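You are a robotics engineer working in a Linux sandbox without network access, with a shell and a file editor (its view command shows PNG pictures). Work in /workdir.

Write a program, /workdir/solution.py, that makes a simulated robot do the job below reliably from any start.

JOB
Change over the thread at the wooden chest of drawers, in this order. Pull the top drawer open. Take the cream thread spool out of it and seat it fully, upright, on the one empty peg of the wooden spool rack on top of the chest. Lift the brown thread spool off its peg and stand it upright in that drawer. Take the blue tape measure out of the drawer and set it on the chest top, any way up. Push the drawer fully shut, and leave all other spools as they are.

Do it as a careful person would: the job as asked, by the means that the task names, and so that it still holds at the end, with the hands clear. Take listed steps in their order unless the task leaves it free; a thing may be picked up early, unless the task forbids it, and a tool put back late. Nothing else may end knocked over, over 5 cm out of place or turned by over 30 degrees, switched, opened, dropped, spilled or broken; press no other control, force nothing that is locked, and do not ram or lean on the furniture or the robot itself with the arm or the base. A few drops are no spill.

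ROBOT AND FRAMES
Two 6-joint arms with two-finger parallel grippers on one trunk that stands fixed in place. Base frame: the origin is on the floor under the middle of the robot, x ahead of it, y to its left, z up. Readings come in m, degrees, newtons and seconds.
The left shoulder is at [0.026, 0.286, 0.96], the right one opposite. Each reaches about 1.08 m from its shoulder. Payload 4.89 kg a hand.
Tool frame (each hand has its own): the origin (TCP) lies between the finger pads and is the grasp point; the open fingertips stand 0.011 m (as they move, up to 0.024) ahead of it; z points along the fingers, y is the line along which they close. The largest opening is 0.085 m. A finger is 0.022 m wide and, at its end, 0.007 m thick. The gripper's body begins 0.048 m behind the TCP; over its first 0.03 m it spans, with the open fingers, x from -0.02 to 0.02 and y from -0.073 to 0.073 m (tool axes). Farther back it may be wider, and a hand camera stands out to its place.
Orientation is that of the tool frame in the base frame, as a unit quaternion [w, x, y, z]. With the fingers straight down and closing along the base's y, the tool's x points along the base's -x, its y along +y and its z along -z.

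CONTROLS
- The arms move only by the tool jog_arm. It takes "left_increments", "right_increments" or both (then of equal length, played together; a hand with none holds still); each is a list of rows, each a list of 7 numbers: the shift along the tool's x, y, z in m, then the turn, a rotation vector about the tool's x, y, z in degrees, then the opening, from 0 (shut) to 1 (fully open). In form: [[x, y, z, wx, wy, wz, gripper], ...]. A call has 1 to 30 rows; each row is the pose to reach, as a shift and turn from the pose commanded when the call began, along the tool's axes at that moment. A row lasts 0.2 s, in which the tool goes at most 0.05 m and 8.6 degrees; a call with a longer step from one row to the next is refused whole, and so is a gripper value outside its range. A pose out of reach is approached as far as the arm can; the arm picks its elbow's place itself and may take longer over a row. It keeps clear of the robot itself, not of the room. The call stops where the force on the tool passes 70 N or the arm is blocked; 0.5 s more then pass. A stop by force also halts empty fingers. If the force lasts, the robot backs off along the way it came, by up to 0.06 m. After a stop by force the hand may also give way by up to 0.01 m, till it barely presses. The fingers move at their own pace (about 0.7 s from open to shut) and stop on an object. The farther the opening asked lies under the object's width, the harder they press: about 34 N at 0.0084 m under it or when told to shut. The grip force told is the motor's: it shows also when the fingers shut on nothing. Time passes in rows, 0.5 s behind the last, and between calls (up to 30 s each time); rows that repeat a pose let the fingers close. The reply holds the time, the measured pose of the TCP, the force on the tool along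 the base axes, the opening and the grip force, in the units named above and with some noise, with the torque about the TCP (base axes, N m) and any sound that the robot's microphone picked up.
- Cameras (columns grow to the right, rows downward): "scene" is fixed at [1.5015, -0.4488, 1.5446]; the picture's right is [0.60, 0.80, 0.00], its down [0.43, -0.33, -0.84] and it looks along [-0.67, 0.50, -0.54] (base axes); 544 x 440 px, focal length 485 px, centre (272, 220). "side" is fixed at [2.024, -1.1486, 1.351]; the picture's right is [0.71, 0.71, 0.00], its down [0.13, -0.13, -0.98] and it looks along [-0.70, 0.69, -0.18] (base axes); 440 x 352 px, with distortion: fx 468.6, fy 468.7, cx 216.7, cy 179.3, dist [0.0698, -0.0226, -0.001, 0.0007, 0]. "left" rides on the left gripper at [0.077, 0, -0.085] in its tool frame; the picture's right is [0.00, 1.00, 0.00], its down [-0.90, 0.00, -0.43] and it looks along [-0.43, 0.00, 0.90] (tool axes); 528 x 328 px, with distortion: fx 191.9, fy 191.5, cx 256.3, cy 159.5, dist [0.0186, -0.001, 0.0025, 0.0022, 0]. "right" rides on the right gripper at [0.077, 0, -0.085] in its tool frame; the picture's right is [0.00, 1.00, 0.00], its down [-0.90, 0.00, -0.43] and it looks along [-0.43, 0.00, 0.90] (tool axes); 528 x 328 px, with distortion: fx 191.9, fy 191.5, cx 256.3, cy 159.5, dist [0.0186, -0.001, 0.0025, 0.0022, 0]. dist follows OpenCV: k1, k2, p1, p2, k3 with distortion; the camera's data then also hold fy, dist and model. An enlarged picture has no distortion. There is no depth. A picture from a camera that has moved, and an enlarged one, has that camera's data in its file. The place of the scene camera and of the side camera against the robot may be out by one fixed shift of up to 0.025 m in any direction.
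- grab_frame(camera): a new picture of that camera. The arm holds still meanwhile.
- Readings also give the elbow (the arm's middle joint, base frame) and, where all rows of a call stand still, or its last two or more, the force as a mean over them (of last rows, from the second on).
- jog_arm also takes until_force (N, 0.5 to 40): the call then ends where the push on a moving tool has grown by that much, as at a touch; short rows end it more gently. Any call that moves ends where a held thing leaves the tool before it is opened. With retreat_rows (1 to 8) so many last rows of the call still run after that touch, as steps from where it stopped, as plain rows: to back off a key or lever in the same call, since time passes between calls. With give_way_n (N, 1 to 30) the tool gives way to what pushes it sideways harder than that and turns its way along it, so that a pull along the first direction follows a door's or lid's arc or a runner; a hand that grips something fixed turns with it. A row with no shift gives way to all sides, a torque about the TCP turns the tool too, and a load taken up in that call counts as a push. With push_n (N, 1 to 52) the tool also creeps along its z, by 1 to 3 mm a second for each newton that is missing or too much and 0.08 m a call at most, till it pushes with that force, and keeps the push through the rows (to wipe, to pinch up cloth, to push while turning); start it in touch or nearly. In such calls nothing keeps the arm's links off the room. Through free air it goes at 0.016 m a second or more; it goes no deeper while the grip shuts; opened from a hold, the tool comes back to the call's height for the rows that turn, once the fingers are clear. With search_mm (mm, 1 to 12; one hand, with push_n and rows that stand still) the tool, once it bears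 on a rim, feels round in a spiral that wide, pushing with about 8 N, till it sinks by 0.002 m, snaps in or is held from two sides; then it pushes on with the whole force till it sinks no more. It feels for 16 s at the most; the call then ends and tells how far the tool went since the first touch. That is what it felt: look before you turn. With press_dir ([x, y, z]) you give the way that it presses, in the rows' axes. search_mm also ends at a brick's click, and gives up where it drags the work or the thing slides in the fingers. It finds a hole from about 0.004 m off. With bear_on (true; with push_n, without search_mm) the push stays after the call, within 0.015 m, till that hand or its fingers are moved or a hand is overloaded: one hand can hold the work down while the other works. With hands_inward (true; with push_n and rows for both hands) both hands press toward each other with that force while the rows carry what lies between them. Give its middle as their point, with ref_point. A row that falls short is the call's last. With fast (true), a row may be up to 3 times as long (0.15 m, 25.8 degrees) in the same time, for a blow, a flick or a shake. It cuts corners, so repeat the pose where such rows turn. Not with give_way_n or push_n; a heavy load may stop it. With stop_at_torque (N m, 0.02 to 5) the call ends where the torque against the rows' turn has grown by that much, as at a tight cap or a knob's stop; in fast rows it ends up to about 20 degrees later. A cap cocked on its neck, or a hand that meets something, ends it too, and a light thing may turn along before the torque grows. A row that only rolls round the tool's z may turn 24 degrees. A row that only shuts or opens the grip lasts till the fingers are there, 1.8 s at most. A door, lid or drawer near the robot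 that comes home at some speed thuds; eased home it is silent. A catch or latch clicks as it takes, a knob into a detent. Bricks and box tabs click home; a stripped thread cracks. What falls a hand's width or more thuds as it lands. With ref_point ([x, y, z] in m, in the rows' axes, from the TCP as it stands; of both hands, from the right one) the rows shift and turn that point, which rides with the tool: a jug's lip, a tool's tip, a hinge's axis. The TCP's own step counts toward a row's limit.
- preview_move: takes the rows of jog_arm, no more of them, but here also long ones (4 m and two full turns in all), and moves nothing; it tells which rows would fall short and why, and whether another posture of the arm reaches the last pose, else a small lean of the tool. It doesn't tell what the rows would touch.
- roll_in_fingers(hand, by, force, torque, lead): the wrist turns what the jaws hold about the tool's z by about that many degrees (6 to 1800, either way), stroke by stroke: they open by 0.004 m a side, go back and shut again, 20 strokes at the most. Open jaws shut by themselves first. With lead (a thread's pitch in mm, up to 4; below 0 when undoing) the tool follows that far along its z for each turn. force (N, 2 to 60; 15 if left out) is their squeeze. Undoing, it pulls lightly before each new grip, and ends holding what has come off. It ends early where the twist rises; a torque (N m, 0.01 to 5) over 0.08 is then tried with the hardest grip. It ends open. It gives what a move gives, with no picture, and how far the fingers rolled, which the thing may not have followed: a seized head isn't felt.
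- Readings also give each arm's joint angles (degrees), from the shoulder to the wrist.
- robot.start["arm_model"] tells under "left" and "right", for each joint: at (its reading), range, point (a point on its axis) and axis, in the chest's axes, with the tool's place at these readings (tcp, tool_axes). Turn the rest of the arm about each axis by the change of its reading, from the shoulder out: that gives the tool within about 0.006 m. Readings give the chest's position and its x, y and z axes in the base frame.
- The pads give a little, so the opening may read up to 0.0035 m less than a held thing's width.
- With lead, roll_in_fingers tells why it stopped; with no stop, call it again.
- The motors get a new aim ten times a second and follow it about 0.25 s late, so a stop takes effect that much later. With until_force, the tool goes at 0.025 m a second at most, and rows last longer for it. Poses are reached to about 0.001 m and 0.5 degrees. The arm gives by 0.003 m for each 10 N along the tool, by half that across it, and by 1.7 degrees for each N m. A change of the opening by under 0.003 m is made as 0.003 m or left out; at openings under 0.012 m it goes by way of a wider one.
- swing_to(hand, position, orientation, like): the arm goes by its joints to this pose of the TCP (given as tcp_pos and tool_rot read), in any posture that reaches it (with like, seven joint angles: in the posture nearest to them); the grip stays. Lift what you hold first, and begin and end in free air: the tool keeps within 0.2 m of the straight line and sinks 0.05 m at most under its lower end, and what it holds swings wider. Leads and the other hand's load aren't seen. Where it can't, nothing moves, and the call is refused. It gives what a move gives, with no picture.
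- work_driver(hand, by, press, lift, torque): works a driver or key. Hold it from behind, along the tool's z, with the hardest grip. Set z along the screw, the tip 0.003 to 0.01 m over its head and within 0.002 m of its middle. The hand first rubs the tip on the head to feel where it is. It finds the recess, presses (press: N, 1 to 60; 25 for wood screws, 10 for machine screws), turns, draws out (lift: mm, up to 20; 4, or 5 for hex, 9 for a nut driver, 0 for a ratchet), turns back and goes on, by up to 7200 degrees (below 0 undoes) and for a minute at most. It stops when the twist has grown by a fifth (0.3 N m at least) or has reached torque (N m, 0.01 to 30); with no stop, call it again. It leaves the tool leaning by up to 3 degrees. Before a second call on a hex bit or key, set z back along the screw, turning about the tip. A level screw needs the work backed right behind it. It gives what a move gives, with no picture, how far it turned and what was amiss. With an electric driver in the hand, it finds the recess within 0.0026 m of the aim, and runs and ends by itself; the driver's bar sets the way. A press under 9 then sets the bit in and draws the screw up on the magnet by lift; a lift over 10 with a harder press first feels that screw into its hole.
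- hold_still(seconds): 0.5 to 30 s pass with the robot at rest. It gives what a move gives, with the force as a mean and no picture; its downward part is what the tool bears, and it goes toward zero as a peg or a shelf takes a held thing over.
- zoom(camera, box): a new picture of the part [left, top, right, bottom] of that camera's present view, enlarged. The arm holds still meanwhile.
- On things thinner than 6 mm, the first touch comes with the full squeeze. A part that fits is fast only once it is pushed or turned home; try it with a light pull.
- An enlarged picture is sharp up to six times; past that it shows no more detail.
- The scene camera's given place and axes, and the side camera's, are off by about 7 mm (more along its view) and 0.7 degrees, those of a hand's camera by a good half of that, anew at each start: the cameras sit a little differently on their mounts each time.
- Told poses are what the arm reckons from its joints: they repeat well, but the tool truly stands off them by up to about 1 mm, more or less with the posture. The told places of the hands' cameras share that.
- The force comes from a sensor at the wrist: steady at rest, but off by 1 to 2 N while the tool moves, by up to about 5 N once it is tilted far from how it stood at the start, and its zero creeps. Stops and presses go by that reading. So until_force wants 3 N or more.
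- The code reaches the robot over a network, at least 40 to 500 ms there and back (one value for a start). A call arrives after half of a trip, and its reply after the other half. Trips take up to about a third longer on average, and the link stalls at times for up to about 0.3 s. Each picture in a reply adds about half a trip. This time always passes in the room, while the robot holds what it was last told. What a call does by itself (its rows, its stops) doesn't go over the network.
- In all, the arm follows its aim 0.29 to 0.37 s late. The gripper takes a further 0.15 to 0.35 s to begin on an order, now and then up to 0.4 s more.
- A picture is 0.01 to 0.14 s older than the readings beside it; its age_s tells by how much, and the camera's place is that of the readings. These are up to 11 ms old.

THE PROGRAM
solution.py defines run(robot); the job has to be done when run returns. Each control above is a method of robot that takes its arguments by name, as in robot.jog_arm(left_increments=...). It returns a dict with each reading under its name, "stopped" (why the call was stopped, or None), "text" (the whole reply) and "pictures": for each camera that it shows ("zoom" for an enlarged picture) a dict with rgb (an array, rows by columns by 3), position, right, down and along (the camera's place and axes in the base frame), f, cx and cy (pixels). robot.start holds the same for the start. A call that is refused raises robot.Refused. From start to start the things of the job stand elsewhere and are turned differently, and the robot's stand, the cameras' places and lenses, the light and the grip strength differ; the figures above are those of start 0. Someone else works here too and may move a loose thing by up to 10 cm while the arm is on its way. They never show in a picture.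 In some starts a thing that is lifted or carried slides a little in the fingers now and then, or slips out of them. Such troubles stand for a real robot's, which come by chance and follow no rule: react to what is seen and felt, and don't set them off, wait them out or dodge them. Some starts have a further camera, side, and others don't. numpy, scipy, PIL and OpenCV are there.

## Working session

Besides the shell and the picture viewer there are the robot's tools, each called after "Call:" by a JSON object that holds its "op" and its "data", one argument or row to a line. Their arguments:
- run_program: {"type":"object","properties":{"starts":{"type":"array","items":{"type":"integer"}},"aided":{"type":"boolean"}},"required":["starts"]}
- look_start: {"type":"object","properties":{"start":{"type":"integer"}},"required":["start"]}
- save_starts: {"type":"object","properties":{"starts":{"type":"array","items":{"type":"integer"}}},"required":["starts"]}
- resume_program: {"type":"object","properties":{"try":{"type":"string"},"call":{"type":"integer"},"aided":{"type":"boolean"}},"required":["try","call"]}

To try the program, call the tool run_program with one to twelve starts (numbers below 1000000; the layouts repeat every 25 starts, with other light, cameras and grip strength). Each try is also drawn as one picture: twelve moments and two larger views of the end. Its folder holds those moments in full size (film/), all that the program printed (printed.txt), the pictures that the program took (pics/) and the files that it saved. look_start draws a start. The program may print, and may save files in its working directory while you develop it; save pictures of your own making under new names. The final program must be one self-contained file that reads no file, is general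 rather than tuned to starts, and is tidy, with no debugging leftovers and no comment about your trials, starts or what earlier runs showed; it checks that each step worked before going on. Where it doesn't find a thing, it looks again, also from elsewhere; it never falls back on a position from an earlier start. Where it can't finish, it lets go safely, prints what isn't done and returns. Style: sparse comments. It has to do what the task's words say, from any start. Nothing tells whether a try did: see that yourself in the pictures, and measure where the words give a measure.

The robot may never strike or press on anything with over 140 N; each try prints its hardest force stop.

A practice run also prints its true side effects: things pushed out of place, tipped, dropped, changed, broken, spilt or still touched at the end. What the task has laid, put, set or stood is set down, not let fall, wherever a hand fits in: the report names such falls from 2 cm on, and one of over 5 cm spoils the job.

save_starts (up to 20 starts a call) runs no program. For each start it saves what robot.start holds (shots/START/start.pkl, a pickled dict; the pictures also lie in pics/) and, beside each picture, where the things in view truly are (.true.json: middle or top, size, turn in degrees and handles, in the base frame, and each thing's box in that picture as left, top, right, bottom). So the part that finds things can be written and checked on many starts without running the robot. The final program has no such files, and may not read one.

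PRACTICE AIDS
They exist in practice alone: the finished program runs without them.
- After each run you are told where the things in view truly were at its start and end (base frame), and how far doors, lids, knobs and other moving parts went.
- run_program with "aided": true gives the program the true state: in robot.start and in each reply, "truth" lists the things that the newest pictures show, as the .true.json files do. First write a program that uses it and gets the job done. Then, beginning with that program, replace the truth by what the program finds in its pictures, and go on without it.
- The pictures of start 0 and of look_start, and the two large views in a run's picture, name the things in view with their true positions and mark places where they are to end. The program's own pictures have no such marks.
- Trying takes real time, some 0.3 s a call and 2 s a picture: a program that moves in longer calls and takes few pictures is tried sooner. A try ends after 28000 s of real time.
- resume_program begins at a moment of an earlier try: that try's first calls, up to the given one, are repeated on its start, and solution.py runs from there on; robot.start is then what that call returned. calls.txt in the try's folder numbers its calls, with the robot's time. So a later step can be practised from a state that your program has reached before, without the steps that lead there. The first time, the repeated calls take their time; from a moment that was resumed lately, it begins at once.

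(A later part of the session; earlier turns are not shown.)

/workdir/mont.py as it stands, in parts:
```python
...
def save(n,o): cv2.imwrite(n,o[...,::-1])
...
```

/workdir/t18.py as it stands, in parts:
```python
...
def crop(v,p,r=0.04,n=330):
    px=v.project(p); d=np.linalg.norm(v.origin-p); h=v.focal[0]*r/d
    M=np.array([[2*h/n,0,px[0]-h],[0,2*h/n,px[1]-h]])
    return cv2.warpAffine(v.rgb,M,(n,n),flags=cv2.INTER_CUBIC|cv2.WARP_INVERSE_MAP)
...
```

```bash
cd /workdir && cat src/g_job.py | head -420
```

```text
def merit(room):
    """Rises with the room to spare, steeply where there is little."""
    return np.where(room > 0.001, -0.04 / (np.abs(room) + 0.001), -np.inf)


def spread(arm, spots, bonus):
    """A goal: a few of the best spots, well apart and near the arm, with a bonus for each spot and heading."""
    kept = []
    for i in np.argsort(8 * np.linalg.norm(spots - arm.kin.foot, axis=1) - bonus):
        if len(kept) < 14 and all(np.linalg.norm(spots[i] - spots[k]) > 0.05 for k in kept):
            kept.append(i)
    return spots[kept], np.tile(bonus[kept, None], 24)


def halo(point, radius):
    return point + radius * np.array(list(itertools.product((-1, 1), repeat=3)))


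def rise_over(feet):
    return np.where(feet[..., 2:] < RIM_Z, 0.125, 0.078) * UP


def gather(things, solids):
    for thing in things:
        thing.add_to(solids)
    return solids


class Room:
    """What is known of the chest and the things at it."""

    def __init__(self):
        self.chest = self.rack = self.free_peg = self.brown_peg = None
        self.out = 0.0
        self.racked, self.loose, self.reels = {}, {FLOOR_Z: [], TOP_Z: []}, []

    def peg(self, index):
        return self.rack.at(PEGS[index] + UP * RACK_Z)

    def knob(self, side, out):
        return self.chest.at(side * KNOB_U, KNOB_V - out, KNOB_Z)

    def top(self):
        return self.chest.area(TOP_HALF, TOP_Z)

    def drawer(self, back=INSIDE_V[1]):
        front, back = INSIDE_V[0] - self.out, back - self.out
        return self.chest.area((INSIDE_U, (back - front) / 2), FLOOR_Z, v=(front + back) / 2)

    def open_part(self):
        return self.drawer(self.out - TOP_HALF[1])

    def in_sight(self, eyes, points, margin=0.012):
        """Whether the drawer's walls and the chest's top leave these points in sight."""
        def crosses(area):
            sight = eyes - points
            return area.covers(points + sight * (area.z - points[..., 2:]) / sight[..., 2:])

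        rim = self.drawer().raised(RIM_Z - FLOOR_Z, -margin)
        slot = self.open_part().raised(TOP_Z - BOARD - FLOOR_Z, (1, -margin))
        return (points[..., 2] > RIM_Z) | crosses(rim) & crosses(slot) & ~crosses(self.top().raised(0, margin))

    def furniture(self, out):
        solids, (half_u, half_v), both = Solids(), TOP_HALF, np.array([-1, 1])

        def block(*spans):
            low, high = np.sort(spans).T
            solids.box(self.chest.at((low + high) / 2), (high - low) / 2, self.chest.yaw)

        solids.box(*BEAM)
        solids.post(np.zeros(3), 0.05, 2.0)
        block(both * half_u, both * half_v, (TOP_Z - BOARD, TOP_Z if self.racked else TOP_Z + 0.17))
        block(both * half_u, (FRONT_V, half_v), (0, 0.735))
        block(both * half_u, (INSIDE_V[1] - out, half_v), (0, TOP_Z - BOARD))
        block(both * FRONT_U, (FRONT_V - out, INSIDE_V[0] - WALL - out), (0.735, TOP_Z - BOARD))
        block(both * INSIDE_U, (FRONT_V - out, INSIDE_V[0] - out), (0.735, RIM_Z))
        block(both * INSIDE_U, (FRONT_V - out, 0), (0.735, FLOOR_Z))
        for side in both:
            block((side * INSIDE_U, side * (INSIDE_U + WALL)), (FRONT_V - out, 0), (0.735, RIM_Z))
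            block((side * INSIDE_U, side * half_u), (FRONT_V, half_v), (0, TOP_Z - BOARD))
        # Keep out of where a wall may be behind, low furniture ahead, and tall things at the end away from the rack.
        block(both * 3, (half_v + 0.13, 1), (0, 3))
        block(both * 3, (-3, -0.72), (0, 0.8))
        if self.rack:
            far = -np.sign(self.chest.local(self.rack.origin)[0])
            block((far * 0.1, far * half_u), (-0.1, half_v), (TOP_Z, TOP_Z + 0.16))
            block((far * 0.48, far * 2), (-0.08, 1), (0, 1.33))
            solids.box(self.rack.at(0, 0, TOP_Z), (*RACK_HALF, RACK_Z - TOP_Z), self.rack.yaw)
            for peg in set(range(len(PEGS))) - set(self.racked):
                solids.post(self.peg(peg), 0.003, PEG_H)
        return solids

    def solids(self, but=None):
        solids = self.furniture(self.out)
        for side in (-1, 1):
            solids.post(self.knob(side, self.out) - UP * KNOB_WIDTH / 2, KNOB_WIDTH / 2, KNOB_WIDTH)
        things = itertools.chain(self.racked.values(), *self.loose.values())
        return gather((thing for thing in things if not thing.same(but)), solids)

    def note(self, thing):
        self.loose[FLOOR_Z if thing.foot[2] < RIM_Z else TOP_Z].append(thing)

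    def forget(self, thing):
        self.racked = {peg: other for peg, other in self.racked.items() if not other.same(thing)}
        self.loose = {z: [other for other in things if not other.same(thing)] for z, things in self.loose.items()}


class Scout(Room):
    """Finds things with the cameras."""

    def __init__(self, robot):
        super().__init__()
        self.link = Link(robot)
        self.arms = left, right = [Arm(self.link, name) for name in ("left", "right")]
        left.other, right.other = right, left
        self.arm = self.grain = None
        self.fresh, self.looked, self.overviews = {}, [], []

    def use(self, arm):
        if self.arm not in (None, arm):
            self.arm.travel(*self.arm.home, self.solids())
        self.arm = arm

    def use_nearest(self, point):
        if self.arm is None or not len(self.arm.load):
            self.use(min(self.arms, key=lambda arm: np.linalg.norm((arm.kin.foot - point)[:2])))

    def look_at(self, points):
        """An enlarged view; of the drawer, only what shows through its opening counts."""
        view = self.arm.look(points)
        if points[:, 2].mean() < RIM_Z:
            px = np.mgrid[:view.size[0]:4, :view.size[1]:4].T + 1.5
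            inside = self.in_sight(view.origin, view.hit(px, UP * FLOOR_Z), 0.003)
            view.clear &= cv2.resize(inside.astype(np.uint8), view.size.tolist())
        return view

    def look_over(self, area, points):
        """Enlarged views of the points in the two halves of an area."""
        return [self.look_at(points[side * area.frame.local(points)[:, 0] > -0.07]) for side in (-1, 1)]

    def vantage(self, eye_area, points, visited, weights=None, variety=1.0):
        """Goes to the place in this area that shows most of these points and differs from the earlier ones."""
        arm, eyes = self.arm, eye_area.points(max(eye_area.half.min() / 1.2, 0.07))
        rot = attitudes(self.chest.yaw + np.radians(np.arange(0, 360, 22.5)), (5, 20, 35, 50, 65))
        in_sight = np.repeat(self.in_sight(eyes[:, None], points, 0.003), len(rot), 0)
        eyes, rot = np.repeat(eyes, len(rot), 0), np.tile(rot, (len(eyes), 1, 1))
        pos, axes = eyes - rot @ arm.mount[0], rot @ arm.mount[1]
        x, y, depth = np.moveaxis((points - eyes[:, None]) @ axes, -1, 0)
        shown = in_sight & (np.abs(x) < 1.25 * depth) & (y > -0.75 * depth) & (y < 0.18 * depth)
        score = 8 * np.average(shown, 1, weights) - 0.6 * arm.effort(pos, rot)
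        for earlier, share in ((visited, 1), (self.looked, 0.5)):
            score += share * np.min([np.minimum(10 * np.linalg.norm(eyes - eye, axis=1), 2)
                                     + variety * np.minimum(np.linalg.norm(rotv(rot @ attitude.T), axis=1), variety)
                                     for eye, attitude in earlier] or [0], 0)
        solids = self.solids()
        keep = np.argsort(-score - 100 * (arm.kin.solve(pos, rot)[2] > 0.15))[:600]
        score = score[keep] + 0.5 * merit(arm.clearance(pos[keep], rot[keep], solids, FULL_GAP, arm.load) - 0.01)
        if not np.isfinite(score.max()):
            raise OutOfReach("there is no place to look from")
        best = keep[score.argmax()]
        dbg("vantage", arm.name, self.chest.local(eyes[best]), score.max())
        visited.append((eyes[best], rot[best]))
        self.looked.append(visited[-1])
        if not len(arm.load):
            arm.fingers(FULL_GAP)
        arm.travel(pos[best], rot[best], solids)

    def glimpse_chest(self):
        """The chest and its rack, to within a few centimetres, from the fixed camera."""
        view = self.link.picture("scene")
        for arm in self.arms:
            view.hide(arm.parked[0], arm.parked[1] + 0.015)
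        places = search_chest(view)
        rack = fit_rack(find_discs(view, places[0][1].area(TOP_HALF + 0.3, RACK_Z + SPOOL_H)), places[0][1].yaw)

        def bears_rack(chest):
            return rack and chest.area(TOP_HALF, 0).covers(rack.origin) and abs(math.sin(rack.yaw - chest.yaw)) < 0.05

        return max(places, key=lambda place: place[0] * (3 if bears_rack(place[1]) else 1))[1], rack

    def find_chest(self):
        """Finds the chest roughly with the fixed camera, then exactly with a hand's."""
        self.use(None)
        self.chest, self.rack, self.racked = *self.glimpse_chest(), {}
        dbg("rough", self.chest, self.rack)
        self.use_nearest((self.rack or self.chest).origin)
        points = self.top().points(0.1)
        if self.rack:
            points = np.r_[points, self.rack.area(RACK_HALF, RACK_Z).points(0.05)]
        self.vantage(self.chest.area((0.55, 0.2), TOP_Z + 0.5, v=-0.2), points, [])
        view = self.arm.look()
        self.chest = search_chest(view, self.chest)[0][1]
        ends = self.top().raised(RACK_Z + SPOOL_H - TOP_Z)
        tops = np.concatenate([find_discs(half, ends) for half in self.look_over(ends, ends.points(0.1))])
        self.rack = fit_rack(tops, self.chest.yaw)
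        dbg("overview", self.chest, self.rack)
        if self.rack is None:
            raise Trouble("the spool rack was not found")
        self.racked = {peg: Thing(self.peg(peg)) for peg in range(len(PEGS))}
        closer = self.survey_rack()
        self.overviews = [self.arm.corrected(view)]
        self.chest = search_chest(self.overviews[0], self.chest)[0][1]
        self.chest, (ends_agree, sides_agree) = fit_chest(self.chest, self.overviews + closer, 0.024)
        dbg("chest", self.chest, ends_agree, sides_agree)
        if ends_agree < 0.25 or sides_agree < 0.55:
            raise Trouble("the chest's top was not made out")

    def find_pegs(self):
        self.survey_rack()
        empty = set(range(len(PEGS))) - set(self.racked)
        ranking = sorted((unlike(spool.colour, BROWN), peg) for peg, spool in self.racked.items())
        (best, brown), (second, _) = ranking[:2]
        dbg("pegs", empty, brown, best, second)
        if len(empty) != 1 or best > min(0.35, second - 0.04):
            raise Trouble("the rack does not show a brown spool and one empty peg")
        self.free_peg, self.brown_peg = empty.pop(), brown

    def survey_rack(self, spools=len(PEGS) - 1):
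        """Looks at the rack from several sides, which also tells how the hand's camera sits on its mount."""
        arm, z, visited, views, close = self.arm, RACK_Z + SPOOL_H, [], [], []
        if "rack" in self.fresh and arm.eye_error is not None:
            return self.fresh["rack"]

        def refit(pictures, margin):
            area = self.rack.area(np.add(RACK_HALF, margin), z)
            tops = np.concatenate([find_discs(view, area) for view in pictures])
            self.rack = fit_rack(tops, self.rack.yaw) or self.rack
            return tops, pegs_under(self.rack, tops)

        for _ in range(6):
            self.vantage(self.rack.area(0.25, RACK_Z + 0.3), self.rack.at(PEGS * 1.7 + UP * z), visited,
                         variety=2.5 if arm.eye_error is None else 1.0)
            views.append(arm.look())
            refit(views, 0.11)
            close.append(arm.look(self.rack.area(RACK_HALF, z - 0.01).points(1)))
            if arm.eye_error is None:
                arm.eye_error = calibrate(close, self.rack)
                dbg("calibrated", arm.name, arm.eye_error)
                views, close = ([arm.corrected(view) for view in pictures] for pictures in (views, close))
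            if arm.eye_error is not None and len(close) > 1:
                tops, pegs = refit(close, 0.035)
                if len(set(pegs) - {-1}) >= spools:
                    break
        else:
            raise Trouble("the spool rack was not made out")
        arm.tint = wood_tint(views, self.top())
        middles = {peg: np.median(tops[pegs == peg], 0) for peg in set(pegs.tolist()) - {-1}}
        self.racked = {peg: Thing(top - UP * SPOOL_H, colour=side_colour(close, top)) for peg, top in middles.items()}
        dbg("rack", self.rack, arm.tint, self.racked)
        self.fresh["rack"] = views
        return views

    def survey(self, level):
        """Looks over the drawer's floor or the chest's top, and notes what stands on it."""
        if level.z in self.fresh:
            return self.fresh[level.z]
        self.use_nearest(level.middle)
        self.survey_rack()
        points, views = np.concatenate([level.raised(rise, -0.015).points(0.04) for rise in (0, 0.06)]), []
        eyes = self.open_part().raised(0.4, (-0.03, -0.075)) if level.z == FLOOR_Z else level.raised(0.4, -0.03)
        times, first_rays, visited = np.zeros(len(points)), np.zeros_like(points), []
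        while len(visited) < 4 and (np.mean(times < 1) > 0.01 or np.mean(times < 2) > 0.15):
            self.vantage(eyes, points, visited, 0.2 ** np.minimum(times, 2))
            views += self.look_over(level, points)
            rays = unit(points - views[-1].origin)
            anew = dot(rays, first_rays) < 0.98
            anew &= views[-1].shows(points) | views[-2].shows(points)
            first_rays[anew & (times == 0)] = rays[anew & (times == 0)]
            times += anew
            dbg("hidden", np.mean(times < 1), np.mean(times < 2))
        for spool in self.racked.values():
            spool.hide_in(views)
        tape = find_tape(views, level)
        self.loose[level.z], self.fresh[level.z] = find_spools(views, level) + [tape] * bool(tape), views
        dbg("survey", self.loose[level.z])
        for thing in self.loose[level.z]:
            thing.hide_in(views)
        return views

    def search_spool(self, colour, height=SPOOL_H):
        """The spool or reel of this colour, standing or lying; reels that stand in their places are passed over."""
        for level in (self.drawer(), self.top()):
            views = self.survey(level)
            spools = [thing for thing in self.loose[level.z] if thing.yaw is None
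                      and abs(thing.length - height) < 0.0065 and not any(map(thing.same, self.reels))]
            best = min(spools, default=None,
                       key=lambda spool: unlike(spool.colour, colour) + 15 * abs(spool.length - height))
            if best and unlike(best.colour, colour) < 0.36:
                return upright(best.foot, height, colour)
            lying = find_lying(views, level, colour, height)
            if lying:
                self.note(lying)
                return lying
        raise Trouble("the spool was not found")

    def rack_grain(self):
        """The grain of the thread on the rack's spools, all the way round."""
        self.use_nearest(self.rack.origin)
        self.survey_rack()
        spools, grain = [spool for peg, spool in self.racked.items() if peg != self.free_peg], 0
        for u, v in ((-0.18, -0.1), (0, -0.25), (0.18, -0.1), (0.18, 0.1), (0, 0.25), (-0.18, 0.1)):
            eyes = self.rack.area(0.035, RACK_Z + 0.19, u, v)
            spools.sort(key=lambda spool: np.linalg.norm(spool.top - eyes.middle))
            with contextlib.suppress(OutOfReach):
                self.vantage(eyes, np.array([spool.middle for spool in spools[:5]]), [])
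                for spool in sorted(spools[:5], key=lambda spool: unlike(spool.colour, WHITE))[:3]:
                    view = self.arm.look(halo(spool.middle, 0.022), shots=2)
                    for other in self.racked.values():
                        if np.linalg.norm(other.top - view.origin) < np.linalg.norm(spool.top - view.origin):
                            other.hide_in([view])
                    for top in find_discs(view, Area(spool.top, 0.012)):
                        grain += thread_grain(view, Thing(top - UP * SPOOL_H))
        if np.ndim(grain) == 0:
            raise Trouble("the thread on the rack was not made out")
        return grain

    def is_reversed(self, spool):
        """Whether the end taken for a fallen spool's top is its foot."""
        if self.grain is None and not spool.is_reel():
            self.grain = self.rack_grain()
        self.use_nearest(spool.foot)
        self.survey_rack()
        points, visited, sightings, votes = halo(spool.middle, 0.022), [], [], 0
        above = spool.foot + UP * 0.24
        eyes = Area(above, (0.06, 0.21), spool.yaw) if spool.is_reel() else Area(above, 0.13)
        while len(visited) < 5 and abs(votes) < 3:
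            self.vantage(eyes, points, visited)
            view = self.arm.look(points, shots=4)
            seen = find_again(view, spool, 0.02)
            if spool.same(seen):
                sightings.append((view, fit_closely(view, seen) if seen.lying else seen))
                votes = top_evidence(sightings, self.grain)
            dbg("ends", spool, seen, votes)
        if not sightings:
            raise Trouble("it is no longer where it was")
        return votes < 0

    def search_tape(self):
        for level in (self.drawer(), self.top()):
            self.survey(level)
            for thing in self.loose[level.z]:
                if thing.yaw is not None and not thing.lying:
                    return thing
        raise Trouble("the tape measure was not found")

    def see_again(self, thing):
        return find_again(self.look_at(halo(thing.middle, 0.05)), thing, 0.06)

    def check_around(self, foot):
        """Makes sure that nothing unknown has come to stand near this spot of the drawer."""
        view, near = self.look_at(halo(foot, 0.09)), Area(foot, 0.09)
        known = gather(self.loose[FLOOR_Z], Solids())
        for point in [spool.middle for spool in find_spools([view], near)] + [dark_blue_patch(view, near)]:
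            if point is not None and known.distance(point[None]) > 0.015:
                dbg("unknown", point)
                raise Trouble("something in the drawer has been moved")


class Handler(Scout):
    """Takes things and sets them down. A goal is a method that tells spots, and a bonus for each spot and heading."""

    def __init__(self, robot):
        super().__init__(robot)
        self.held, self.way_back, self.fallen = None, None, False

    def headings(self, bonus):
        return self.chest.yaw + np.tile(np.linspace(0, 2 * math.pi, bonus.shape[1], endpoint=False), len(bonus))

    def onto_peg(self, *_):
        """The empty peg; headings at which the fingers would hide the rack from the camera count less."""
        spot = self.peg(self.free_peg)
        bearing = math.atan2(*(self.rack.origin - spot)[1::-1])
        return spot[None], -3.0 * (np.cos(self.headings(np.zeros((1, 72))) - bearing) < -0.5)[None]

    def free_floor(self, arm, thing, area=None):
        need = thing.size[:2].max() / 2 + 0.024
        spots = (area or self.open_part().raised(0, -need - 0.007)).points(0.02)
        others = gather(itertools.filterfalse(thing.same, self.loose[FLOOR_Z]), Solids())
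        room = others.distance(spots + UP * 0.02, need + 0.032)
        return spread(arm, spots[room > need], 60 * room[room > need])

    def bare_top(self, arm, _):
        spots, room = bare_spots(self.overviews + self.survey_rack(), self.top())
        off_rack = np.max(np.abs(self.rack.local(spots)[:, :2]) - RACK_HALF, 1)
        room = np.min([room, off_rack, self.solids().distance(spots + UP * 0.04) + 0.02], 0)
        return spread(arm, spots[room > 0.036], 150 * np.minimum(room[room > 0.036], 0.055))

    def anywhere(self, arm, thing):
        spots, bonus = map(np.concatenate, zip(self.free_floor(arm, thing), self.bare_top(arm, thing)))
        return spots, bonus - 7 * (spots[:, 2:] > RIM_Z)

    def room_to_raise(self, arm, spool):
        """Where and how a spool may be laid so that the hand can stand it up."""
        spots, bonus = self.anywhere(arm, spool)
        feet, solids, merits = np.repeat(spots, bonus.shape[1], 0), self.solids(), []
        for grip, rot in spool.raising_holds(self.headings(bonus)):
            taking = self.descent(arm, grip, grip.tcp(feet + UP * SPOOL_R, rot), rot, rise_over(feet), solids)
            merits.append(taking + self.best_place(arm, grip, spots, bonus, solids)[0])
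        return spots, bonus + np.max(merits, 0).reshape(bonus.shape)

    def descent(self, arm, grip, pos, rot, way, solids):
        """The merit of each straight way from pos + way to pos."""
        way = np.broadcast_to(way, pos.shape)
        loaded_from = 0.25 if way[:, :2].any() else 1
        room = np.where(arm.kin.solve(pos + way, rot)[2] > 0.08, 1.0, -1.0)
        for share in (0, 1, 0.45, 0.25, 0.7, 0.1):
            ok, load = room > 0.001, grip.balls if share >= loaded_from else NO_LOAD
            if ok.any():
                here = arm.clearance(pos[ok] + way[ok] * share, rot[ok], solids, grip.opening, load)
                room[ok] = np.minimum(room[ok], here)
        seen = self.in_sight(pos + way + rot @ arm.mount[0], pos + rot @ grip.middle + UP * grip.thing.size[2] / 2)
        return merit(room) - 0.7 * arm.effort(pos, rot) - 4 * ~seen

    def best_place(self, arm, grip, spots, bonus, solids):
        """The merit, the spot and the attitude of the best way to set a thing down."""
        if not len(spots):
            return -np.inf, None, None
        feet, rot = np.repeat(spots, bonus.shape[1], 0), grip.attitudes(self.headings(bonus))
```

```bash
cd /workdir && cat src/g_job.py | tail -n +421
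```

```text
        score = self.descent(arm, grip, grip.standing(feet, rot), rot, rise_over(feet), solids) + bonus.ravel()
        return score.max(), feet[score.argmax()], rot[score.argmax()]

    def plan(self, thing, holds, goal):
        """The arm, the grip, the attitude and the way in that suit both the thing and its goal."""
        solids, rise = self.solids(thing), rise_over(thing.foot)
        places = {arm: goal(arm, holds[0][0].thing) for arm in self.arms}
        for slanted in (False, True):
            picks, plans = [], []
            for arm, (grip, rot) in itertools.product(self.arms, holds):
                way = rot[:, :, 2] / rot[:, 2:, 2] * rise[2] if slanted else np.tile(rise, (len(rot), 1))
                score = self.descent(arm, grip, grip.tcp(thing.middle, rot), rot, way, solids)
                best = score.argmax()
                picks.append((score[best] - grip.cost - 1.5 * (arm.eye_error is None), arm, grip, rot[best], way[best]))
            for score, arm, grip, rot, way in sorted(picks, key=lambda pick: -pick[0]):
                if np.isfinite(score) and len(plans) < (40 if len(places[arm][0]) == 1 else 4):
                    score += self.best_place(arm, grip, *places[arm], solids)[0]
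                    plans += [(score, arm, grip, rot, way)] * bool(np.isfinite(score))
            if plans:
                dbg("plan", *[(p[0], p[1].name, p[2].lean, p[2].middle, p[3][:, 2] @ self.chest.axes, slanted) for p in [max(plans, key=lambda plan: plan[0])]])
                return max(plans, key=lambda plan: plan[0])[1:]
            if thing.foot[2] > RIM_Z:
                break
        raise OutOfReach("it is out of the hands' reach")

    def approach(self, thing, goal, holds):
        """Brings a hand over the thing, and plans anew where the close view of it does not suit the plan."""
        for _ in range(3):
            arm, grip, rot, way = self.plan(thing, holds(thing), goal)
            self.use(arm)
            self.survey_rack()
            arm.fingers(grip.opening)
            arm.travel(grip.tcp(thing.middle, rot) + way, rot, self.solids())
            now = self.see_again(thing) if self.in_sight(arm.pos + rot @ arm.mount[0], thing.top) else thing
            dbg("again", thing, now)
            if now is None:
                break
            agreed = np.linalg.norm(now.foot - thing.foot) < 0.007 and abs(now.turn_from(thing)) < 0.25
            now = thing.halfway_to(now) if agreed else now
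            rots = np.array([rot, rotm(UP * now.turn_from(thing)) @ rot])
            planned, left = self.descent(arm, grip, grip.tcp([thing.middle, now.middle], rots), rots, way,
                                         self.solids(thing))
            if now.yaw is not None:
                self.forget(thing)
                self.note(now)
            if agreed and left > 2 * planned - 3:
                return now, grip, rots[1], way
            thing = now
        raise Trouble("it is no longer where it was")

    def pick(self, thing, goal, holds=Thing.holds):
        thing, grip, rot, way = self.approach(thing, goal, holds)
        arm, pos = self.arm, grip.tcp(thing.middle, rot)
        if thing.foot[2] < RIM_Z:
            self.check_around(thing.foot)
        self.way_back = grip.opening, pos + way
        arm.line(pos + way * (thing.top[2] + 0.036 - pos[2]) / way[2], rot)
        if arm.line(pos, rot, step=0.005, until_force=4) and np.linalg.norm(arm.pos - pos) > 0.004:
            raise Trouble("the hand met something on its way down")
        grip.middle = grip.middle + (pos - arm.pos) @ rot * (1, 0, 1)
        arm.fingers((REEL_CORE if thing.is_reel() else thing.size.min()) - 0.012)
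        dbg("gripped", arm.gap, arm.read("contact_force"), arm.pos - pos)
        if not arm.opening + 0.004 < arm.gap < grip.width + 0.006:
            raise Trouble("the fingers missed it")
        self.held, arm.load = grip, grip.balls
        self.forget(thing)
        self.back_off()
        self.check_hold()

    def holding(self):
        return self.held is not None and self.arm.gap > self.arm.opening + 0.004

    def check_hold(self):
        if not self.holding():
            raise Trouble("it slipped out of the fingers")

    def back_off(self):
        way_back, self.way_back = self.way_back, None
        if way_back:
            self.arm.line(way_back[1], step=0.015)

    def let_go(self):
        if self.way_back:
            self.arm.fingers(self.way_back[0])
        self.held, self.arm.load = None, NO_LOAD
        self.back_off()

    def bring(self, goal):
        """Carries the held thing over the best spot of the goal to which there is a clear way."""
        arm, grip, solids = self.arm, self.held, self.solids()
        spots, bonus = goal(arm, grip.thing)
        while True:
            score, spot, rot = self.best_place(arm, grip, spots, bonus, solids)
            if not np.isfinite(score):
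                raise Trouble("there is no place for it in reach")
            dbg("bring", self.chest.local(spot), score, rot[:, 2] @ self.chest.axes)
            with contextlib.suppress(NoWay):
                arm.travel(grip.standing(spot, rot) + rise_over(spot), rot, solids)
                break
            others = np.linalg.norm(spots - spot, axis=1) > 0.07
            spots, bonus = spots[others], bonus[others]
        self.check_hold()
        self.way_back = grip.opening, arm.pos
        return spot, rot

    def lower(self, spot, rot, stages):
        """Goes down by stages, ever more gently, till the held thing bears; tells how far above the spot that was."""
        arm, pos = self.arm, self.held.standing(spot, rot)
        arm.line(pos + UP * stages[0], rot)
        for height in (*stages[1:], -0.01):
            if arm.line(pos + UP * height, rot, step=0.003, until_force=4):
                break
        self.check_hold()
        dbg("lowered", arm.pos - pos, arm.read("contact_force"))
        return arm.pos[2] - pos[2]

    def set_down(self, goal):
        spot, rot = self.bring(goal)
        if spot[2] < RIM_Z:
            self.check_around(spot)
        if not -0.008 < self.lower(spot, rot, [LONGEST_SLIDE + 0.01]) < LONGEST_SLIDE:
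            raise Trouble("it did not come to rest where it should")
        placed = self.held.left_at(spot, rot)
        self.let_go()
        now = self.see_again(placed)
        dbg("placed", placed, now)
        if now is None or not now.same(placed):
            raise Trouble("it does not stand where it was set down")
        self.note(now)
        return now

    def move(self, thing, goal, holds=Thing.holds):
        self.pick(thing, goal, holds)
        return self.set_down(goal)

    def lay_down(self, spool):
        try:
            return self.move(spool, self.anywhere, Thing.laying_holds)
        except OutOfReach:
            return self.move(self.move(spool, self.free_floor), self.anywhere, Thing.laying_holds)

    def stand_up(self, spool):
        """Stands a fallen spool on its foot; it is first laid elsewhere if it is on its head or the hand lacks room."""
        if not spool.lying:
            if not self.fallen or spool.is_reel() or not self.is_reversed(spool):
                return spool
            spool = self.lay_down(spool)
        spool = spool.turned(math.pi * self.is_reversed(spool))
        try:
            return self.move(spool, self.anywhere, Thing.raising_holds)
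        except OutOfReach:
            spool = self.move(spool, self.room_to_raise)
        return self.move(spool.turned(math.pi * self.is_reversed(spool)), self.anywhere, Thing.raising_holds)


class Job(Handler):
    def take_knob(self, goal):
        """Grips the knob that suits the whole way of the drawer best."""
        stations = np.linspace(self.out, goal, 4)
        scenes = [gather([*self.racked.values(), *self.loose[TOP_Z]], self.furniture(out)) for out in stations]
        slews, leans = np.array([0, -10, 10, -20, 20]), (45, 55, 62, 70, 78)
        rot, inward, options = attitudes(self.chest.yaw + np.radians(90 + slews), leans), self.chest.axes[:, 1], []
        for arm, side in itertools.product(self.arms, (-1, 1)):
            rooms = [arm.clearance(self.knob(side, out) - inward * 0.007 - back * rot[:, :, 2], rot, solids, 0.06)
                     + 0.01 * (back == 0) for out, solids in zip(stations, scenes) for back in (0, 0.08)]
            score = merit(np.min(rooms, 0) - 0.004) - 0.1 * np.repeat(np.abs(slews), len(leans))
            options.append((score.max() - 0.3 * (arm is not self.arm), arm, side, rot[score.argmax()]))
        score, arm, side, rot = max(options, key=lambda option: option[0])
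        dbg("knob", np.array([o[0] for o in options]), arm.name, side, rot[:, 2] @ self.chest.axes)
        if not np.isfinite(score):
            raise Trouble("no knob is in reach")
        self.use(arm)
        knob = self.knob(side, self.out)
        arm.fingers(0.06)
        arm.travel(knob - inward * 0.007 - 0.08 * rot[:, 2], rot, self.solids())
        offset = knob_offset(arm.look(), self.chest, knob)
        dbg("knob offset", offset)
        if offset is None or abs(offset) > 0.012:
            raise Trouble("the knob is not where it should be")
        self.way_back = 0.06, arm.pos
        if arm.line(knob - inward * 0.007, rot, until_force=8):
            raise Trouble("the hand met something on its way to the knob")
        arm.fingers(KNOB_WIDTH - 0.012)
        if abs(arm.gap - KNOB_WIDTH) > 0.005:
            raise Trouble("the knob was missed")

    def slide_drawer(self, goal):
        """Draws the drawer out or pushes it in, and eases it against its stop."""
        self.take_knob(goal)
        arm, rot, outward = self.arm, self.arm.rot, -self.chest.axes[:, 1]
        shut, way = arm.pos - outward * self.out, outward if goal else -outward
        end, to_stop, stuck = shut + outward * goal, goal in (0, TRAVEL), False
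        try:
            if abs(goal - self.out) > 0.012:
                stuck = arm.line(end - way * 0.008 * to_stop, rot, step=0.006, until_force=30, give_way_n=10)
            if to_stop and not stuck:
                drag = -arm.read("contact_force") @ way
                arm.line(end + way * 0.011, rot, step=0.001, until_force=float(np.clip(25 - drag, 12, 25)))
        finally:
            self.out = float(np.clip(dot(arm.pos - shut, outward), 0, TRAVEL))
            self.way_back, self.loose[FLOOR_Z] = (0.06, arm.pos - 0.08 * rot[:, 2]), []
        dbg("slid", dot(arm.pos - shut, outward))
        if abs(arm.gap - KNOB_WIDTH) > 0.006 or abs(self.out - goal) > (0.008 if goal else 0.001):
            raise Trouble("the drawer did not go all the way")
        self.let_go()

    def open_drawer(self):
        """Opens the drawer all the way, or as far as the robot's own beam leaves room."""
        beam, outs = Solids(), np.linspace(0, TRAVEL, 70)
        beam.box(*BEAM)
        fronts = np.array([self.chest.area((FRONT_U, 0), BEAM[0][2], v=FRONT_V - out).points(0.02) for out in outs])
        self.slide_drawer(outs[np.minimum.accumulate(beam.distance(fronts).min(1)) > 0.004].max(initial=0.0))

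    def seated(self):
        spool = self.racked.get(self.free_peg)
        return spool is not None and np.linalg.norm(spool.foot - self.peg(self.free_peg)) < 0.004

    def seat_cream(self):
        self.survey_rack()
        if self.seated():
            return
        cream = self.search_spool(CREAM)
        self.reels = self.reels or [it for it in self.loose[FLOOR_Z] if it.yaw is None and not it.same(cream)]
        self.pick(self.stand_up(cream), self.onto_peg)
        rot = self.bring(self.onto_peg)[1]
        view = self.arm.look()
        tops = find_discs(view, self.rack.area(np.add(RACK_HALF, 0.03), RACK_Z + SPOOL_H))
        expected = sum(view.shows(halo(spool.top, 0.008)).all() for spool in self.racked.values())
        pegs = pegs_under(self.rack, tops)
        dbg("rack again", self.rack, settle_rack(self.rack, tops), pegs, expected)
        if np.sum(pegs >= 0) < min(3, expected / 2) or self.free_peg in pegs:
            raise Trouble("the rack is not as it was")
        surveyed = self.peg(self.free_peg)
        self.rack = settle_rack(self.rack, tops)
        spot = self.peg(self.free_peg)
        if np.linalg.norm(spot - surveyed) < 0.008:
            spot = (spot + surveyed) / 2
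        above = self.lower(spot, rot, [PEG_H + LONGEST_SLIDE, PEG_H + 0.006])
        if above > 0.02:
            self.arm.feel_in(-UP)
            above = self.arm.pos[2] - self.held.standing(spot, rot)[2]
            dbg("felt", self.arm.pos - self.held.standing(spot, rot))
        if above > LONGEST_SLIDE:
            raise Trouble("the spool did not go down the peg")
        self.let_go()
        self.racked[self.free_peg] = Thing(spot)
        del self.fresh["rack"]
        self.survey_rack(len(PEGS))
        dbg("seated", self.racked[self.free_peg].foot - self.peg(self.free_peg))
        if not self.seated():
            raise Trouble("the spool is not down on its peg")

    def stow(self, spool):
        standing = self.stand_up(spool)
        if standing is spool or standing.foot[2] > RIM_Z:
            self.move(standing, self.free_floor)

    def stow_brown(self):
        self.survey(self.drawer())
        self.survey_rack()
        if self.brown_peg in self.racked:
            self.move(self.racked[self.brown_peg], self.free_floor)
        else:
            self.stow(self.search_spool(BROWN))

    def lay_out_tape(self):
        self.move(self.search_tape(), self.bare_top)

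    def tidy_drawer(self):
        """Stands up again, or puts back, what a falling thing has upset in the drawer."""
        brown = self.search_spool(BROWN)
        if brown.lying or brown.foot[2] > RIM_Z:
            self.stow(brown)
        for reel in self.reels:
            if reel.colour is not None and not any(reel.same(thing, 0.04) for thing in self.loose[FLOOR_Z]):
                dbg("strayed", reel)
                strayed = self.stand_up(self.search_spool(reel.colour, REEL_H))
                self.move(strayed, functools.partial(self.free_floor, area=Area(reel.foot, 0.007)))

    def shut_drawer(self):
        self.slide_drawer(0.0)

    def stand_clear(self):
        self.use(None)

    def free_hand(self):
        """Brings the hand into free air; what it still holds is set down first."""
        if self.held:
            self.link.call("hold_still", seconds=1.5)
        if self.holding():
            self.back_off()
            self.survey(self.drawer())
            self.set_down(self.anywhere)
            self.fresh.clear()
        elif self.arm:
            self.fallen |= self.held is not None
            self.let_go()

    def attempt(self, step, tries=8):
        """Tries a step till it works, looking at everything anew after a trouble; a second bump ends it."""
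        self.looked, bumps = [], 0
        while tries and bumps < 2:
            try:
                self.free_hand()
                step()
                return True
            except (Trouble, ValueError, IndexError, cv2.error) as trouble:
                print(f"{step.__name__.replace('_', ' ')}: {trouble}")
                dbg("TROUBLE", trouble, "" if isinstance(trouble, Trouble) else traceback.format_exc())
                tries, bumps = tries - 1, bumps + isinstance(trouble, Bump)
                self.fresh.clear()
        return False


def run(robot):
    job = Job(robot)
    steps = [(job.find_chest, "find the chest"),
             (job.find_pegs, "find the empty peg and the brown spool"),
             (job.open_drawer, "open the top drawer"),
             (job.seat_cream, "seat the cream spool"),
             (job.stow_brown, "stand the brown spool in the drawer"),
             (job.lay_out_tape, "set the tape measure on the top"),
             (job.tidy_drawer, "put right what a fall may have upset in the drawer"),
             (job.shut_drawer, "shut the drawer")]
    undone, stuck = [], False
    for step, words in steps:
        if step == job.tidy_drawer and not job.fallen:
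            continue
        if stuck or not job.attempt(step):
            undone.append(words)
            stuck = stuck or step != job.tidy_drawer
    if not job.attempt(job.stand_clear, 3):
        undone.append("take the hands clear")
    print("Not done: " + "; ".join(undone) if undone else "Done.")
```

```bash
cd /workdir && cat src/f_arm.py
```

```text
class Link:
    """The robot with its latest readings."""

    def __init__(self, robot):
        self.robot, self.readings = robot, dict(robot.start)

    def call(self, control, **arguments):
        try:
            reply = getattr(self.robot, control)(**arguments)
        except self.robot.Refused as refusal:
            raise Trouble(f"{control} was refused: {refusal}") from None
        self.readings.update(reply)
        return reply

    def picture(self, camera, box=None):
        if box is None:
            return View(self.call("grab_frame", camera=camera)["pictures"][camera])
        return View(self.call("zoom", camera=camera, box=box)["pictures"]["zoom"])


class Arm:
    def __init__(self, link, name):
        self.link, self.name, self.other = link, name, None
        self.kin = Kinematics(link.readings["arm_model"][name], np.array(link.readings["chest position"]))
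        self.home = self.pos, self.rot
        hand = hand_balls(FULL_GAP)[FINGER_BALLS::3]
        links, radii = arm_balls(self.kin.solve(*self.home)[1], self.rot[None])
        self.parked = np.r_[self.pos + hand[:, :3] @ self.rot.T, links[0]], np.r_[hand[:, 3] + 0.015, radii]
        self.lens = View(link.readings["pictures"][name])
        self.mount = self.rot.T @ (self.lens.origin - self.pos), self.rot.T @ self.lens.axes
        self.eye_error, self.tint = None, np.ones(3)
        self.opening, self.load = FULL_GAP, NO_LOAD

    def read(self, key):
        return np.array(self.link.readings[f"{self.name}_{key}"], float)

    @property
    def pos(self):
        return self.read("tcp_pos")

    @property
    def rot(self):
        return Rotation.from_quat(np.roll(self.read("tool_rot"), -1)).as_matrix()

    @property
    def gap(self):
        return float(self.read("finger_gap"))

    @property
    def joints(self):
        return np.radians(self.read("joint angles"))[Kinematics.JOINTS]

    def clearance(self, pos, rot, solids, gap, load=NO_LOAD):
        """The room to spare in each pose, against the solids, the robot itself and the limits of the joints."""
        pos = np.atleast_2d(pos)
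        rot = np.broadcast_to(rot, (len(pos), 3, 3))
        _, chain, margin = self.kin.solve(pos, rot)
        room = np.minimum((margin - 0.08) * 0.3, 0.05)
        ok = room > -0.02
        if ok.any():
            balls = np.r_[hand_balls(gap), load]
            hand = pos[ok, None] + balls[:, :3] @ np.swapaxes(rot[ok], 1, 2)
            links, radii = arm_balls(chain[ok], rot[ok])
            spare = np.clip(-balls[:, 2] * 0.05, 0, 0.008)
            other, other_radii = self.other.parked
            room[ok] = np.min([
                room[ok],
                (solids.distance(hand) - balls[:, 3] - spare).min(1),
                (solids.distance(links) - radii - 0.015).min(1),
                2 * (ball_gap(hand[:, FINGER_BALLS:], balls[FINGER_BALLS:, 3], links[:, :17], radii[:17]) - 0.028),
                ball_gap(np.concatenate([hand[:, ::7], links], 1), np.r_[balls[::7, 3], radii],
                         other[None], other_radii) - 0.05], 0)
        return room

    def effort(self, pos, rot):
        return np.linalg.norm((self.kin.solve(pos, rot)[0] - self.joints) * JOINT_WEIGHTS, axis=1)

    def jog(self, shifts, turns, **options):
        rows = [[*shift, *turn, self.opening / FULL_GAP] for shift, turn in zip(shifts.tolist(), turns.tolist())]
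        stopped = self.link.call("jog_arm", **{f"{self.name}_increments": rows}, **options)["stopped"]
        dbg(" jog", self.name, len(rows), self.pos, self.read("contact_force"), self.gap, options, stopped)
        if stopped and not ("until_force" in options and "as was asked" in stopped):
            kind = Bump if "blocked" in stopped or "passed its limit" in stopped else Trouble
            raise kind(f"the {self.name} arm was stopped: {stopped}")
        return bool(stopped)

    def follow(self, pos, rot, step, **options):
        """Plays a path, easing in and out; tells whether a touch ended it."""
        turns = Rotation.from_matrix(rot)
        lengths = np.maximum(np.linalg.norm(np.diff(pos, axis=0), axis=1) / step,
                             (turns[:-1].inv() * turns[1:]).magnitude() / math.radians(7))
        along = np.r_[0, np.cumsum(lengths + 1e-6)]
        pieces = math.ceil(along[-1] / 23)
        count = math.ceil(along[-1] / pieces) + 2
        speed = np.minimum(np.minimum(np.arange(count) + 1, count - np.arange(count)), 3)
        for piece in range(pieces):
            marks = np.minimum((piece + np.cumsum(speed) / speed.sum()) / pieces * along[-1], along[-1])
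            places = np.column_stack([np.interp(marks, along, axis) for axis in np.transpose(pos)])
            attitudes = Slerp(along, turns)(marks).as_matrix()
            if self.jog((places - self.pos) @ self.rot, np.degrees(rotv(self.rot.T @ attitudes)), **options):
                return True
            if np.linalg.norm(places[-1] - self.pos) > 0.02:
                raise Trouble(f"the {self.name} arm fell short of its way")
        return False

    def line(self, pos, rot=None, step=0.02, **options):
        rot = self.rot if rot is None else rot
        return self.follow(np.array([self.pos, pos]), np.array([self.rot, rot]), step, **options)

    def fingers(self, gap):
        if abs(gap - self.opening) > 0.002:
            self.opening = min(gap, FULL_GAP)
            self.jog(np.zeros((1, 3)), np.zeros((1, 3)))

    def feel_in(self, way):
        """Feels round till the held thing finds its hole, and pushes it home."""
        rows = [[0] * 6 + [self.opening / FULL_GAP]] * 10
        self.link.call("jog_arm", **{f"{self.name}_increments": rows}, push_n=6, search_mm=4,
                       press_dir=(way @ self.rot).tolist())
        dbg("feel", self.link.readings["text"])

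    def route(self, pos, rot, solids, berth):
        """Poses along a way that gives things this berth, found on a small roadmap in joint space; or None."""
        gap = max(self.gap, self.opening)
        ends = np.array([self.joints, self.kin.solve(pos, rot)[0][0]])
        end_pos, end_rot = self.kin.forward(ends)
        end_room = self.clearance(end_pos, end_rot, solids, gap, self.load)

        def poses_and_spare(q):
            p, r = self.kin.forward(q)
            away = np.linalg.norm(p[:, None] - end_pos, axis=2)
            need = np.minimum((end_room - 0.003 + 0.1 * np.maximum(away - 0.03, 0)).min(1), berth)
            return p, r, self.clearance(p, r, solids, gap, self.load) - need

        def leg(a, b):
            return poses_and_spare(np.linspace(a, b, int(np.abs((b - a) * JOINT_WEIGHTS).sum() / 0.02) + 2))

        chance = np.random.default_rng(0)
        lifts = [p + UP * rise + unit((self.kin.foot - p) * (1, 1, 0)) * back
                 for p in end_pos for rise in (0.05, 0.12, 0.22) for back in (0, 0.08)]
        lifted, _, margin = self.kin.solve(np.array(lifts), np.repeat(end_rot, 6, 0))
        known = np.r_[ends, lifted[margin > 0.1], [self.kin.q0]]
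        mix = chance.dirichlet(np.full(len(known), 0.2), 80) @ known + chance.normal(0, 0.12, (80, 6)) / JOINT_WEIGHTS
        nodes = np.r_[known[2:], np.clip(mix, *self.kin.limits.T)]
        nodes = np.r_[ends, nodes[poses_and_spare(nodes)[2] > 0.005][:45]]
        cost = np.linalg.norm((nodes[:, None] - nodes) * JOINT_WEIGHTS, axis=2) + 0.1
        ways, queue = {}, [(0, 0, 0, 0)]
        while queue and 1 not in ways:
            _, spent, node, parent = heapq.heappop(queue)
            if node in ways:
                continue
            way = leg(nodes[parent], nodes[node])
            if node == 0 or way[2].min() >= 0:
                ways[node] = ways.get(parent, []) + [way[:2]] * (node > 0)
                for k in set(range(len(nodes))) - set(ways):
                    heapq.heappush(queue, (spent + cost[node, k] + cost[k, 1], spent + cost[node, k], k, node))
        dbg(" route" if 1 in ways else "NO ROUTE", self.name, len(ways.get(1, [])), end_room, berth)
        return [np.concatenate(part) for part in zip(*ways[1])] if 1 in ways else None

    def travel(self, pos, rot, solids):
        if np.linalg.norm(pos - self.pos) > 0.003 or np.linalg.norm(rotv(rot @ self.rot.T)) > 0.03:
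            way = self.route(pos, rot, solids, 0.025) or self.route(pos, rot, solids, 0.005)
            if way is None:
                raise NoWay(f"no clear way for the {self.name} arm")
            self.follow(*way, 0.035 if len(self.load) else 0.045)
        if np.linalg.norm(pos - self.pos) > 0.004 or np.linalg.norm(rotv(rot @ self.rot.T)) > 0.02:
            self.line(pos, rot)

    def corrected(self, view):
        if self.eye_error is not None and not view.corrected:
            view = view.moved(self.eye_error[:3], self.eye_error[3:])
            view.corrected = True
        return view

    def look(self, points=None, shots=1):
        """A picture from the hand's camera, enlarged on these points, with the hand and its load masked."""
        lens, box = copy.copy(self.lens), None
        lens.origin, lens.axes = self.pos + self.rot @ self.mount[0], self.rot @ self.mount[1]
        if points is not None:
            px = np.clip(lens.project(points), 0, lens.size)
            half = lens.size * np.clip(np.max(np.ptp(px, axis=0) / lens.size), 0.2, 1) / 2
            middle = np.clip((px.min(0) + px.max(0)) / 2, half, lens.size - half)
            box = np.r_[middle - half, middle + half].round().astype(int).tolist()
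        view, *more = (self.link.picture(self.name, box) for _ in range(shots))
        if more:
            view.rgb = np.mean([shot.rgb for shot in (view, *more)], 0, np.float32)
        view.origin, view.axes, view.tint = lens.origin, lens.axes, self.tint
        view, balls = self.corrected(view), np.r_[hand_balls(self.gap)[:-2], self.load]
        view.hide(self.pos + balls[:, :3] @ self.rot.T, balls[:, 3] + 0.003)
        dbg("view", view, self)
        return view
```

```bash
cd /workdir && cmp solution.py old/final_v2.py && grep -n '#\|"""' solution.py | cut -c1-150; grep -n "open(\|imwrite\|pickle\|np.save\|np.load\|import os\|import sys" solution.py; python3 -m pyflakes solution.py 2>&1 | head
```

```text
1:"""Thread changeover at a chest of drawers."""
25:# Sizes of the furniture and the things; the chest's own axes are u (along the front) and v (toward the back).
36:# Colours, as shares of the white of a spool's end.
42:    """A step did not go as it should."""
46:    """No pose of the hand suits the purpose."""
50:    """The arm cannot get to a pose without touching something."""
54:    """The arm ran into something."""
79:    """Fingers leaning from straight down toward the heading and closing level, with the camera on that side."""
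87:    """Closed-form model of one arm."""
111:        """Joint angles, the points along the arm, and the least margin to a limit (below 0: out of reach)."""
160:    """One picture with its camera."""
173:        """The same picture with its camera shifted and turned in its own axes."""
230:    """The hand as balls (x, y, z, radius) in the tool frame, the fingers first."""
250:    """The links as balls: upper arm (6), forearm (9), first wrist housing (2), the other wrist housings (6)."""
267:    """Upright boxes and cylinders that the robot has to keep clear of."""
279:        """Signed distance of each point to the nearest solid, capped at reach."""
297:    """A place and a turn on the floor."""
314:    """A level rectangle."""
341:    """The warmth that parts wood from wall and floor."""
348:    """Places for the chest, best first, at which wood ends along the rim of its top and fills its body."""
385:    """Refines the chest's place on the rim of its top; also tells what share of its ends and long sides agrees."""
421:    """The middles of the white spool ends that show in this area."""
444:    """Centres a point on the bore in a spool's upper end; None if there is no bore."""
466:    """The rack's frame from the tops of the spools on it; None if they don't stand like that."""
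482:    """The peg that each of these tops stands on, or -1."""
497:    """The shift and turn of the hand's camera that make its views of the rack's spools agree; None if none does."""
525:    """A loose thing: the middle of its foot, its length, width and height, and its turn unless it stands round."""
554:        """Grips that keep it the same way up, each with the attitudes of the hand that take it so."""
569:        """Grips on a spool lying at these turns that stand it up with a quarter turn of the hand."""
575:        """Grips on a spool that stands on its head that lay it down with a quarter turn of the hand."""
581:        """The centres, in its own axes, and the radius of balls that fill it."""
607:    """How a thing sits in a leaning hand: held so far under its top and ahead of the TCP, and turned by the skew."""
611:        # The pads square a thing up as they close on it.
636:    """The colour of a spool's thread as a share of the white of its end; None if no view shows its side."""
653:    """How far colours are from the wanted one; the shade counts less than the hue."""
662:    """The upright spools and reels on a level, each with the height that the crossing of its views gives."""
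685:    """How unlike this thread each pixel is; thread that resembles the wood under it is told by its hue."""
693:    """Points just inside and just outside the two sides and the two rims of the thread of spools that lie here."""
704:    """The place and turn at which the outline of a lying spool's thread fits the views, or None."""
728:    """The spool of this colour that lies on its side on a level, or None."""
731:        # A standing reel shows so little thread that its colour may come out too grey.
737:    """A lying spool, fitted to the sharp edges of its thread in a close view."""
752:    """The fine mottling of a spool's thread, unrolled about its axis and weighted, and the weights."""
776:    """How well two grains agree at each turn, in multiples of what chance gives."""
786:    """How plainly a view shows a bore in the end of a lying reel that is taken for its top."""
794:    """How plainly views show that a spool's top is the end that it is taken to be.
797:    """
806:    """Points on the tape measure's case, round above and squarer below, and its size."""
818:    """The middle of the largest dark patch with blue in it that lies over a level."""
840:    """How much darker it is just inside the outline of these points than just outside."""
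853:    """The tape measure, on its edge or flat, from the fit of its case to the edges in the views."""
884:    """The thing as a close view shows it; None if it is not about there."""
895:    """The camera's colour cast, from how it shows the chest's top."""
901:    """Points of the chest's top, each with the radius of bare wood round it."""
918:    """How far along the front the metal knob lies from where it is expected; None if none is there."""
929:    """The robot with its latest readings."""
981:        """The room to spare in each pose, against the solids, the robot itself and the limits of the joints."""
1014:        """Plays a path, easing in and out; tells whether a touch ended it."""
1042:        """Feels round till the held thing finds its hole, and pushes it home."""
1048:        """Poses along a way that gives things this berth, found on a small roadmap in joint space; or None."""
1100:        """A picture from the hand's camera, enlarged on these points, with the hand and its load masked."""
1118:    """Rises with the room to spare, steeply where there is little."""
1123:    """A goal: a few of the best spots, well apart and near the arm, with a bonus for each spot and heading."""
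1146:    """What is known of the chest and the things at it."""
1170:        """Whether the drawer's walls and the chest's top leave these points in sight."""
1197:        # Keep out of where a wall may be behind, low furniture ahead, and tall things at the end away from the rack.
1225:    """Finds things with the cameras."""
1245:        """An enlarged view; of the drawer, only what shows through its opening counts."""
1254:        """Enlarged views of the points in the two halves of an area."""
1258:        """Goes to the place in this area that shows most of these points and differs from the earlier ones."""
1284:        """The chest and its rack, to within a few centimetres, from the fixed camera."""
1297:        """Finds the chest roughly with the fixed camera, then exactly with a hand's."""
1330:        """Looks at the rack from several sides, which also tells how the hand's camera sits on its mount."""
1363:        """Looks over the drawer's floor or the chest's top, and notes what stands on it."""
1388:        """The spool or reel of this colour, standing or lying; reels that stand in their places are passed over."""
1404:        """The grain of the thread on the rack's spools, all the way round."""
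1425:        """Whether the end taken for a fallen spool's top is its foot."""
1456:        """Makes sure that nothing unknown has come to stand near this spot of the drawer."""
1465:    """Takes things and sets them down. A goal is a method that tells spots, and a bonus for each spot and heading."""
1475:        """The empty peg; headings at which the fingers would hide the rack from the camera count less."""
1498:        """Where and how a spool may be laid so that the hand can stand it up."""
1507:        """The merit of each straight way from pos + way to pos."""
1520:        """The merit, the spot and the attitude of the best way to set a thing down."""
1528:        """The arm, the grip, the attitude and the way in that suit both the thing and its goal."""
1549:        """Brings a hand over the thing, and plans anew where the close view of it does not suit the plan."""
1609:        """Carries the held thing over the best spot of the goal to which there is a clear way."""
1626:        """Goes down by stages, ever more gently, till the held thing bears; tells how far above the spot that was."""
1660:        """Stands a fallen spool on its foot; it is first laid elsewhere if it is on its head or the hand lacks room."""
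1675:        """Grips the knob that suits the whole way of the drawer best."""
1703:        """Draws the drawer out or pushes it in, and eases it against its stop."""
1722:        """Opens the drawer all the way, or as far as the robot's own beam leaves room."""
1781:        """Stands up again, or puts back, what a falling thing has upset in the drawer."""
1797:        """Brings the hand into free air; what it still holds is set down first."""
1810:        """Tries a step till it works, looking at everything anew after a trouble; a second bump ends it."""
python3.13: No module named pyflakes
```

```bash
cd /workdir && python3 - <<'E'
from PIL import Image
ims=[Image.open(f'runs/046_start{s}/film.png').crop((60,600,580,1000)) for s in (195,196,197,198,200,201,202,203,204)]
W,H=ims[0].size
out=Image.new('RGB',(W*3,H*3))
for i,im in enumerate(ims): out.paste(im,((i%3)*W,(i//3)*H))
out.save('v/ends046.png')
E
```

```text
(no output)
```

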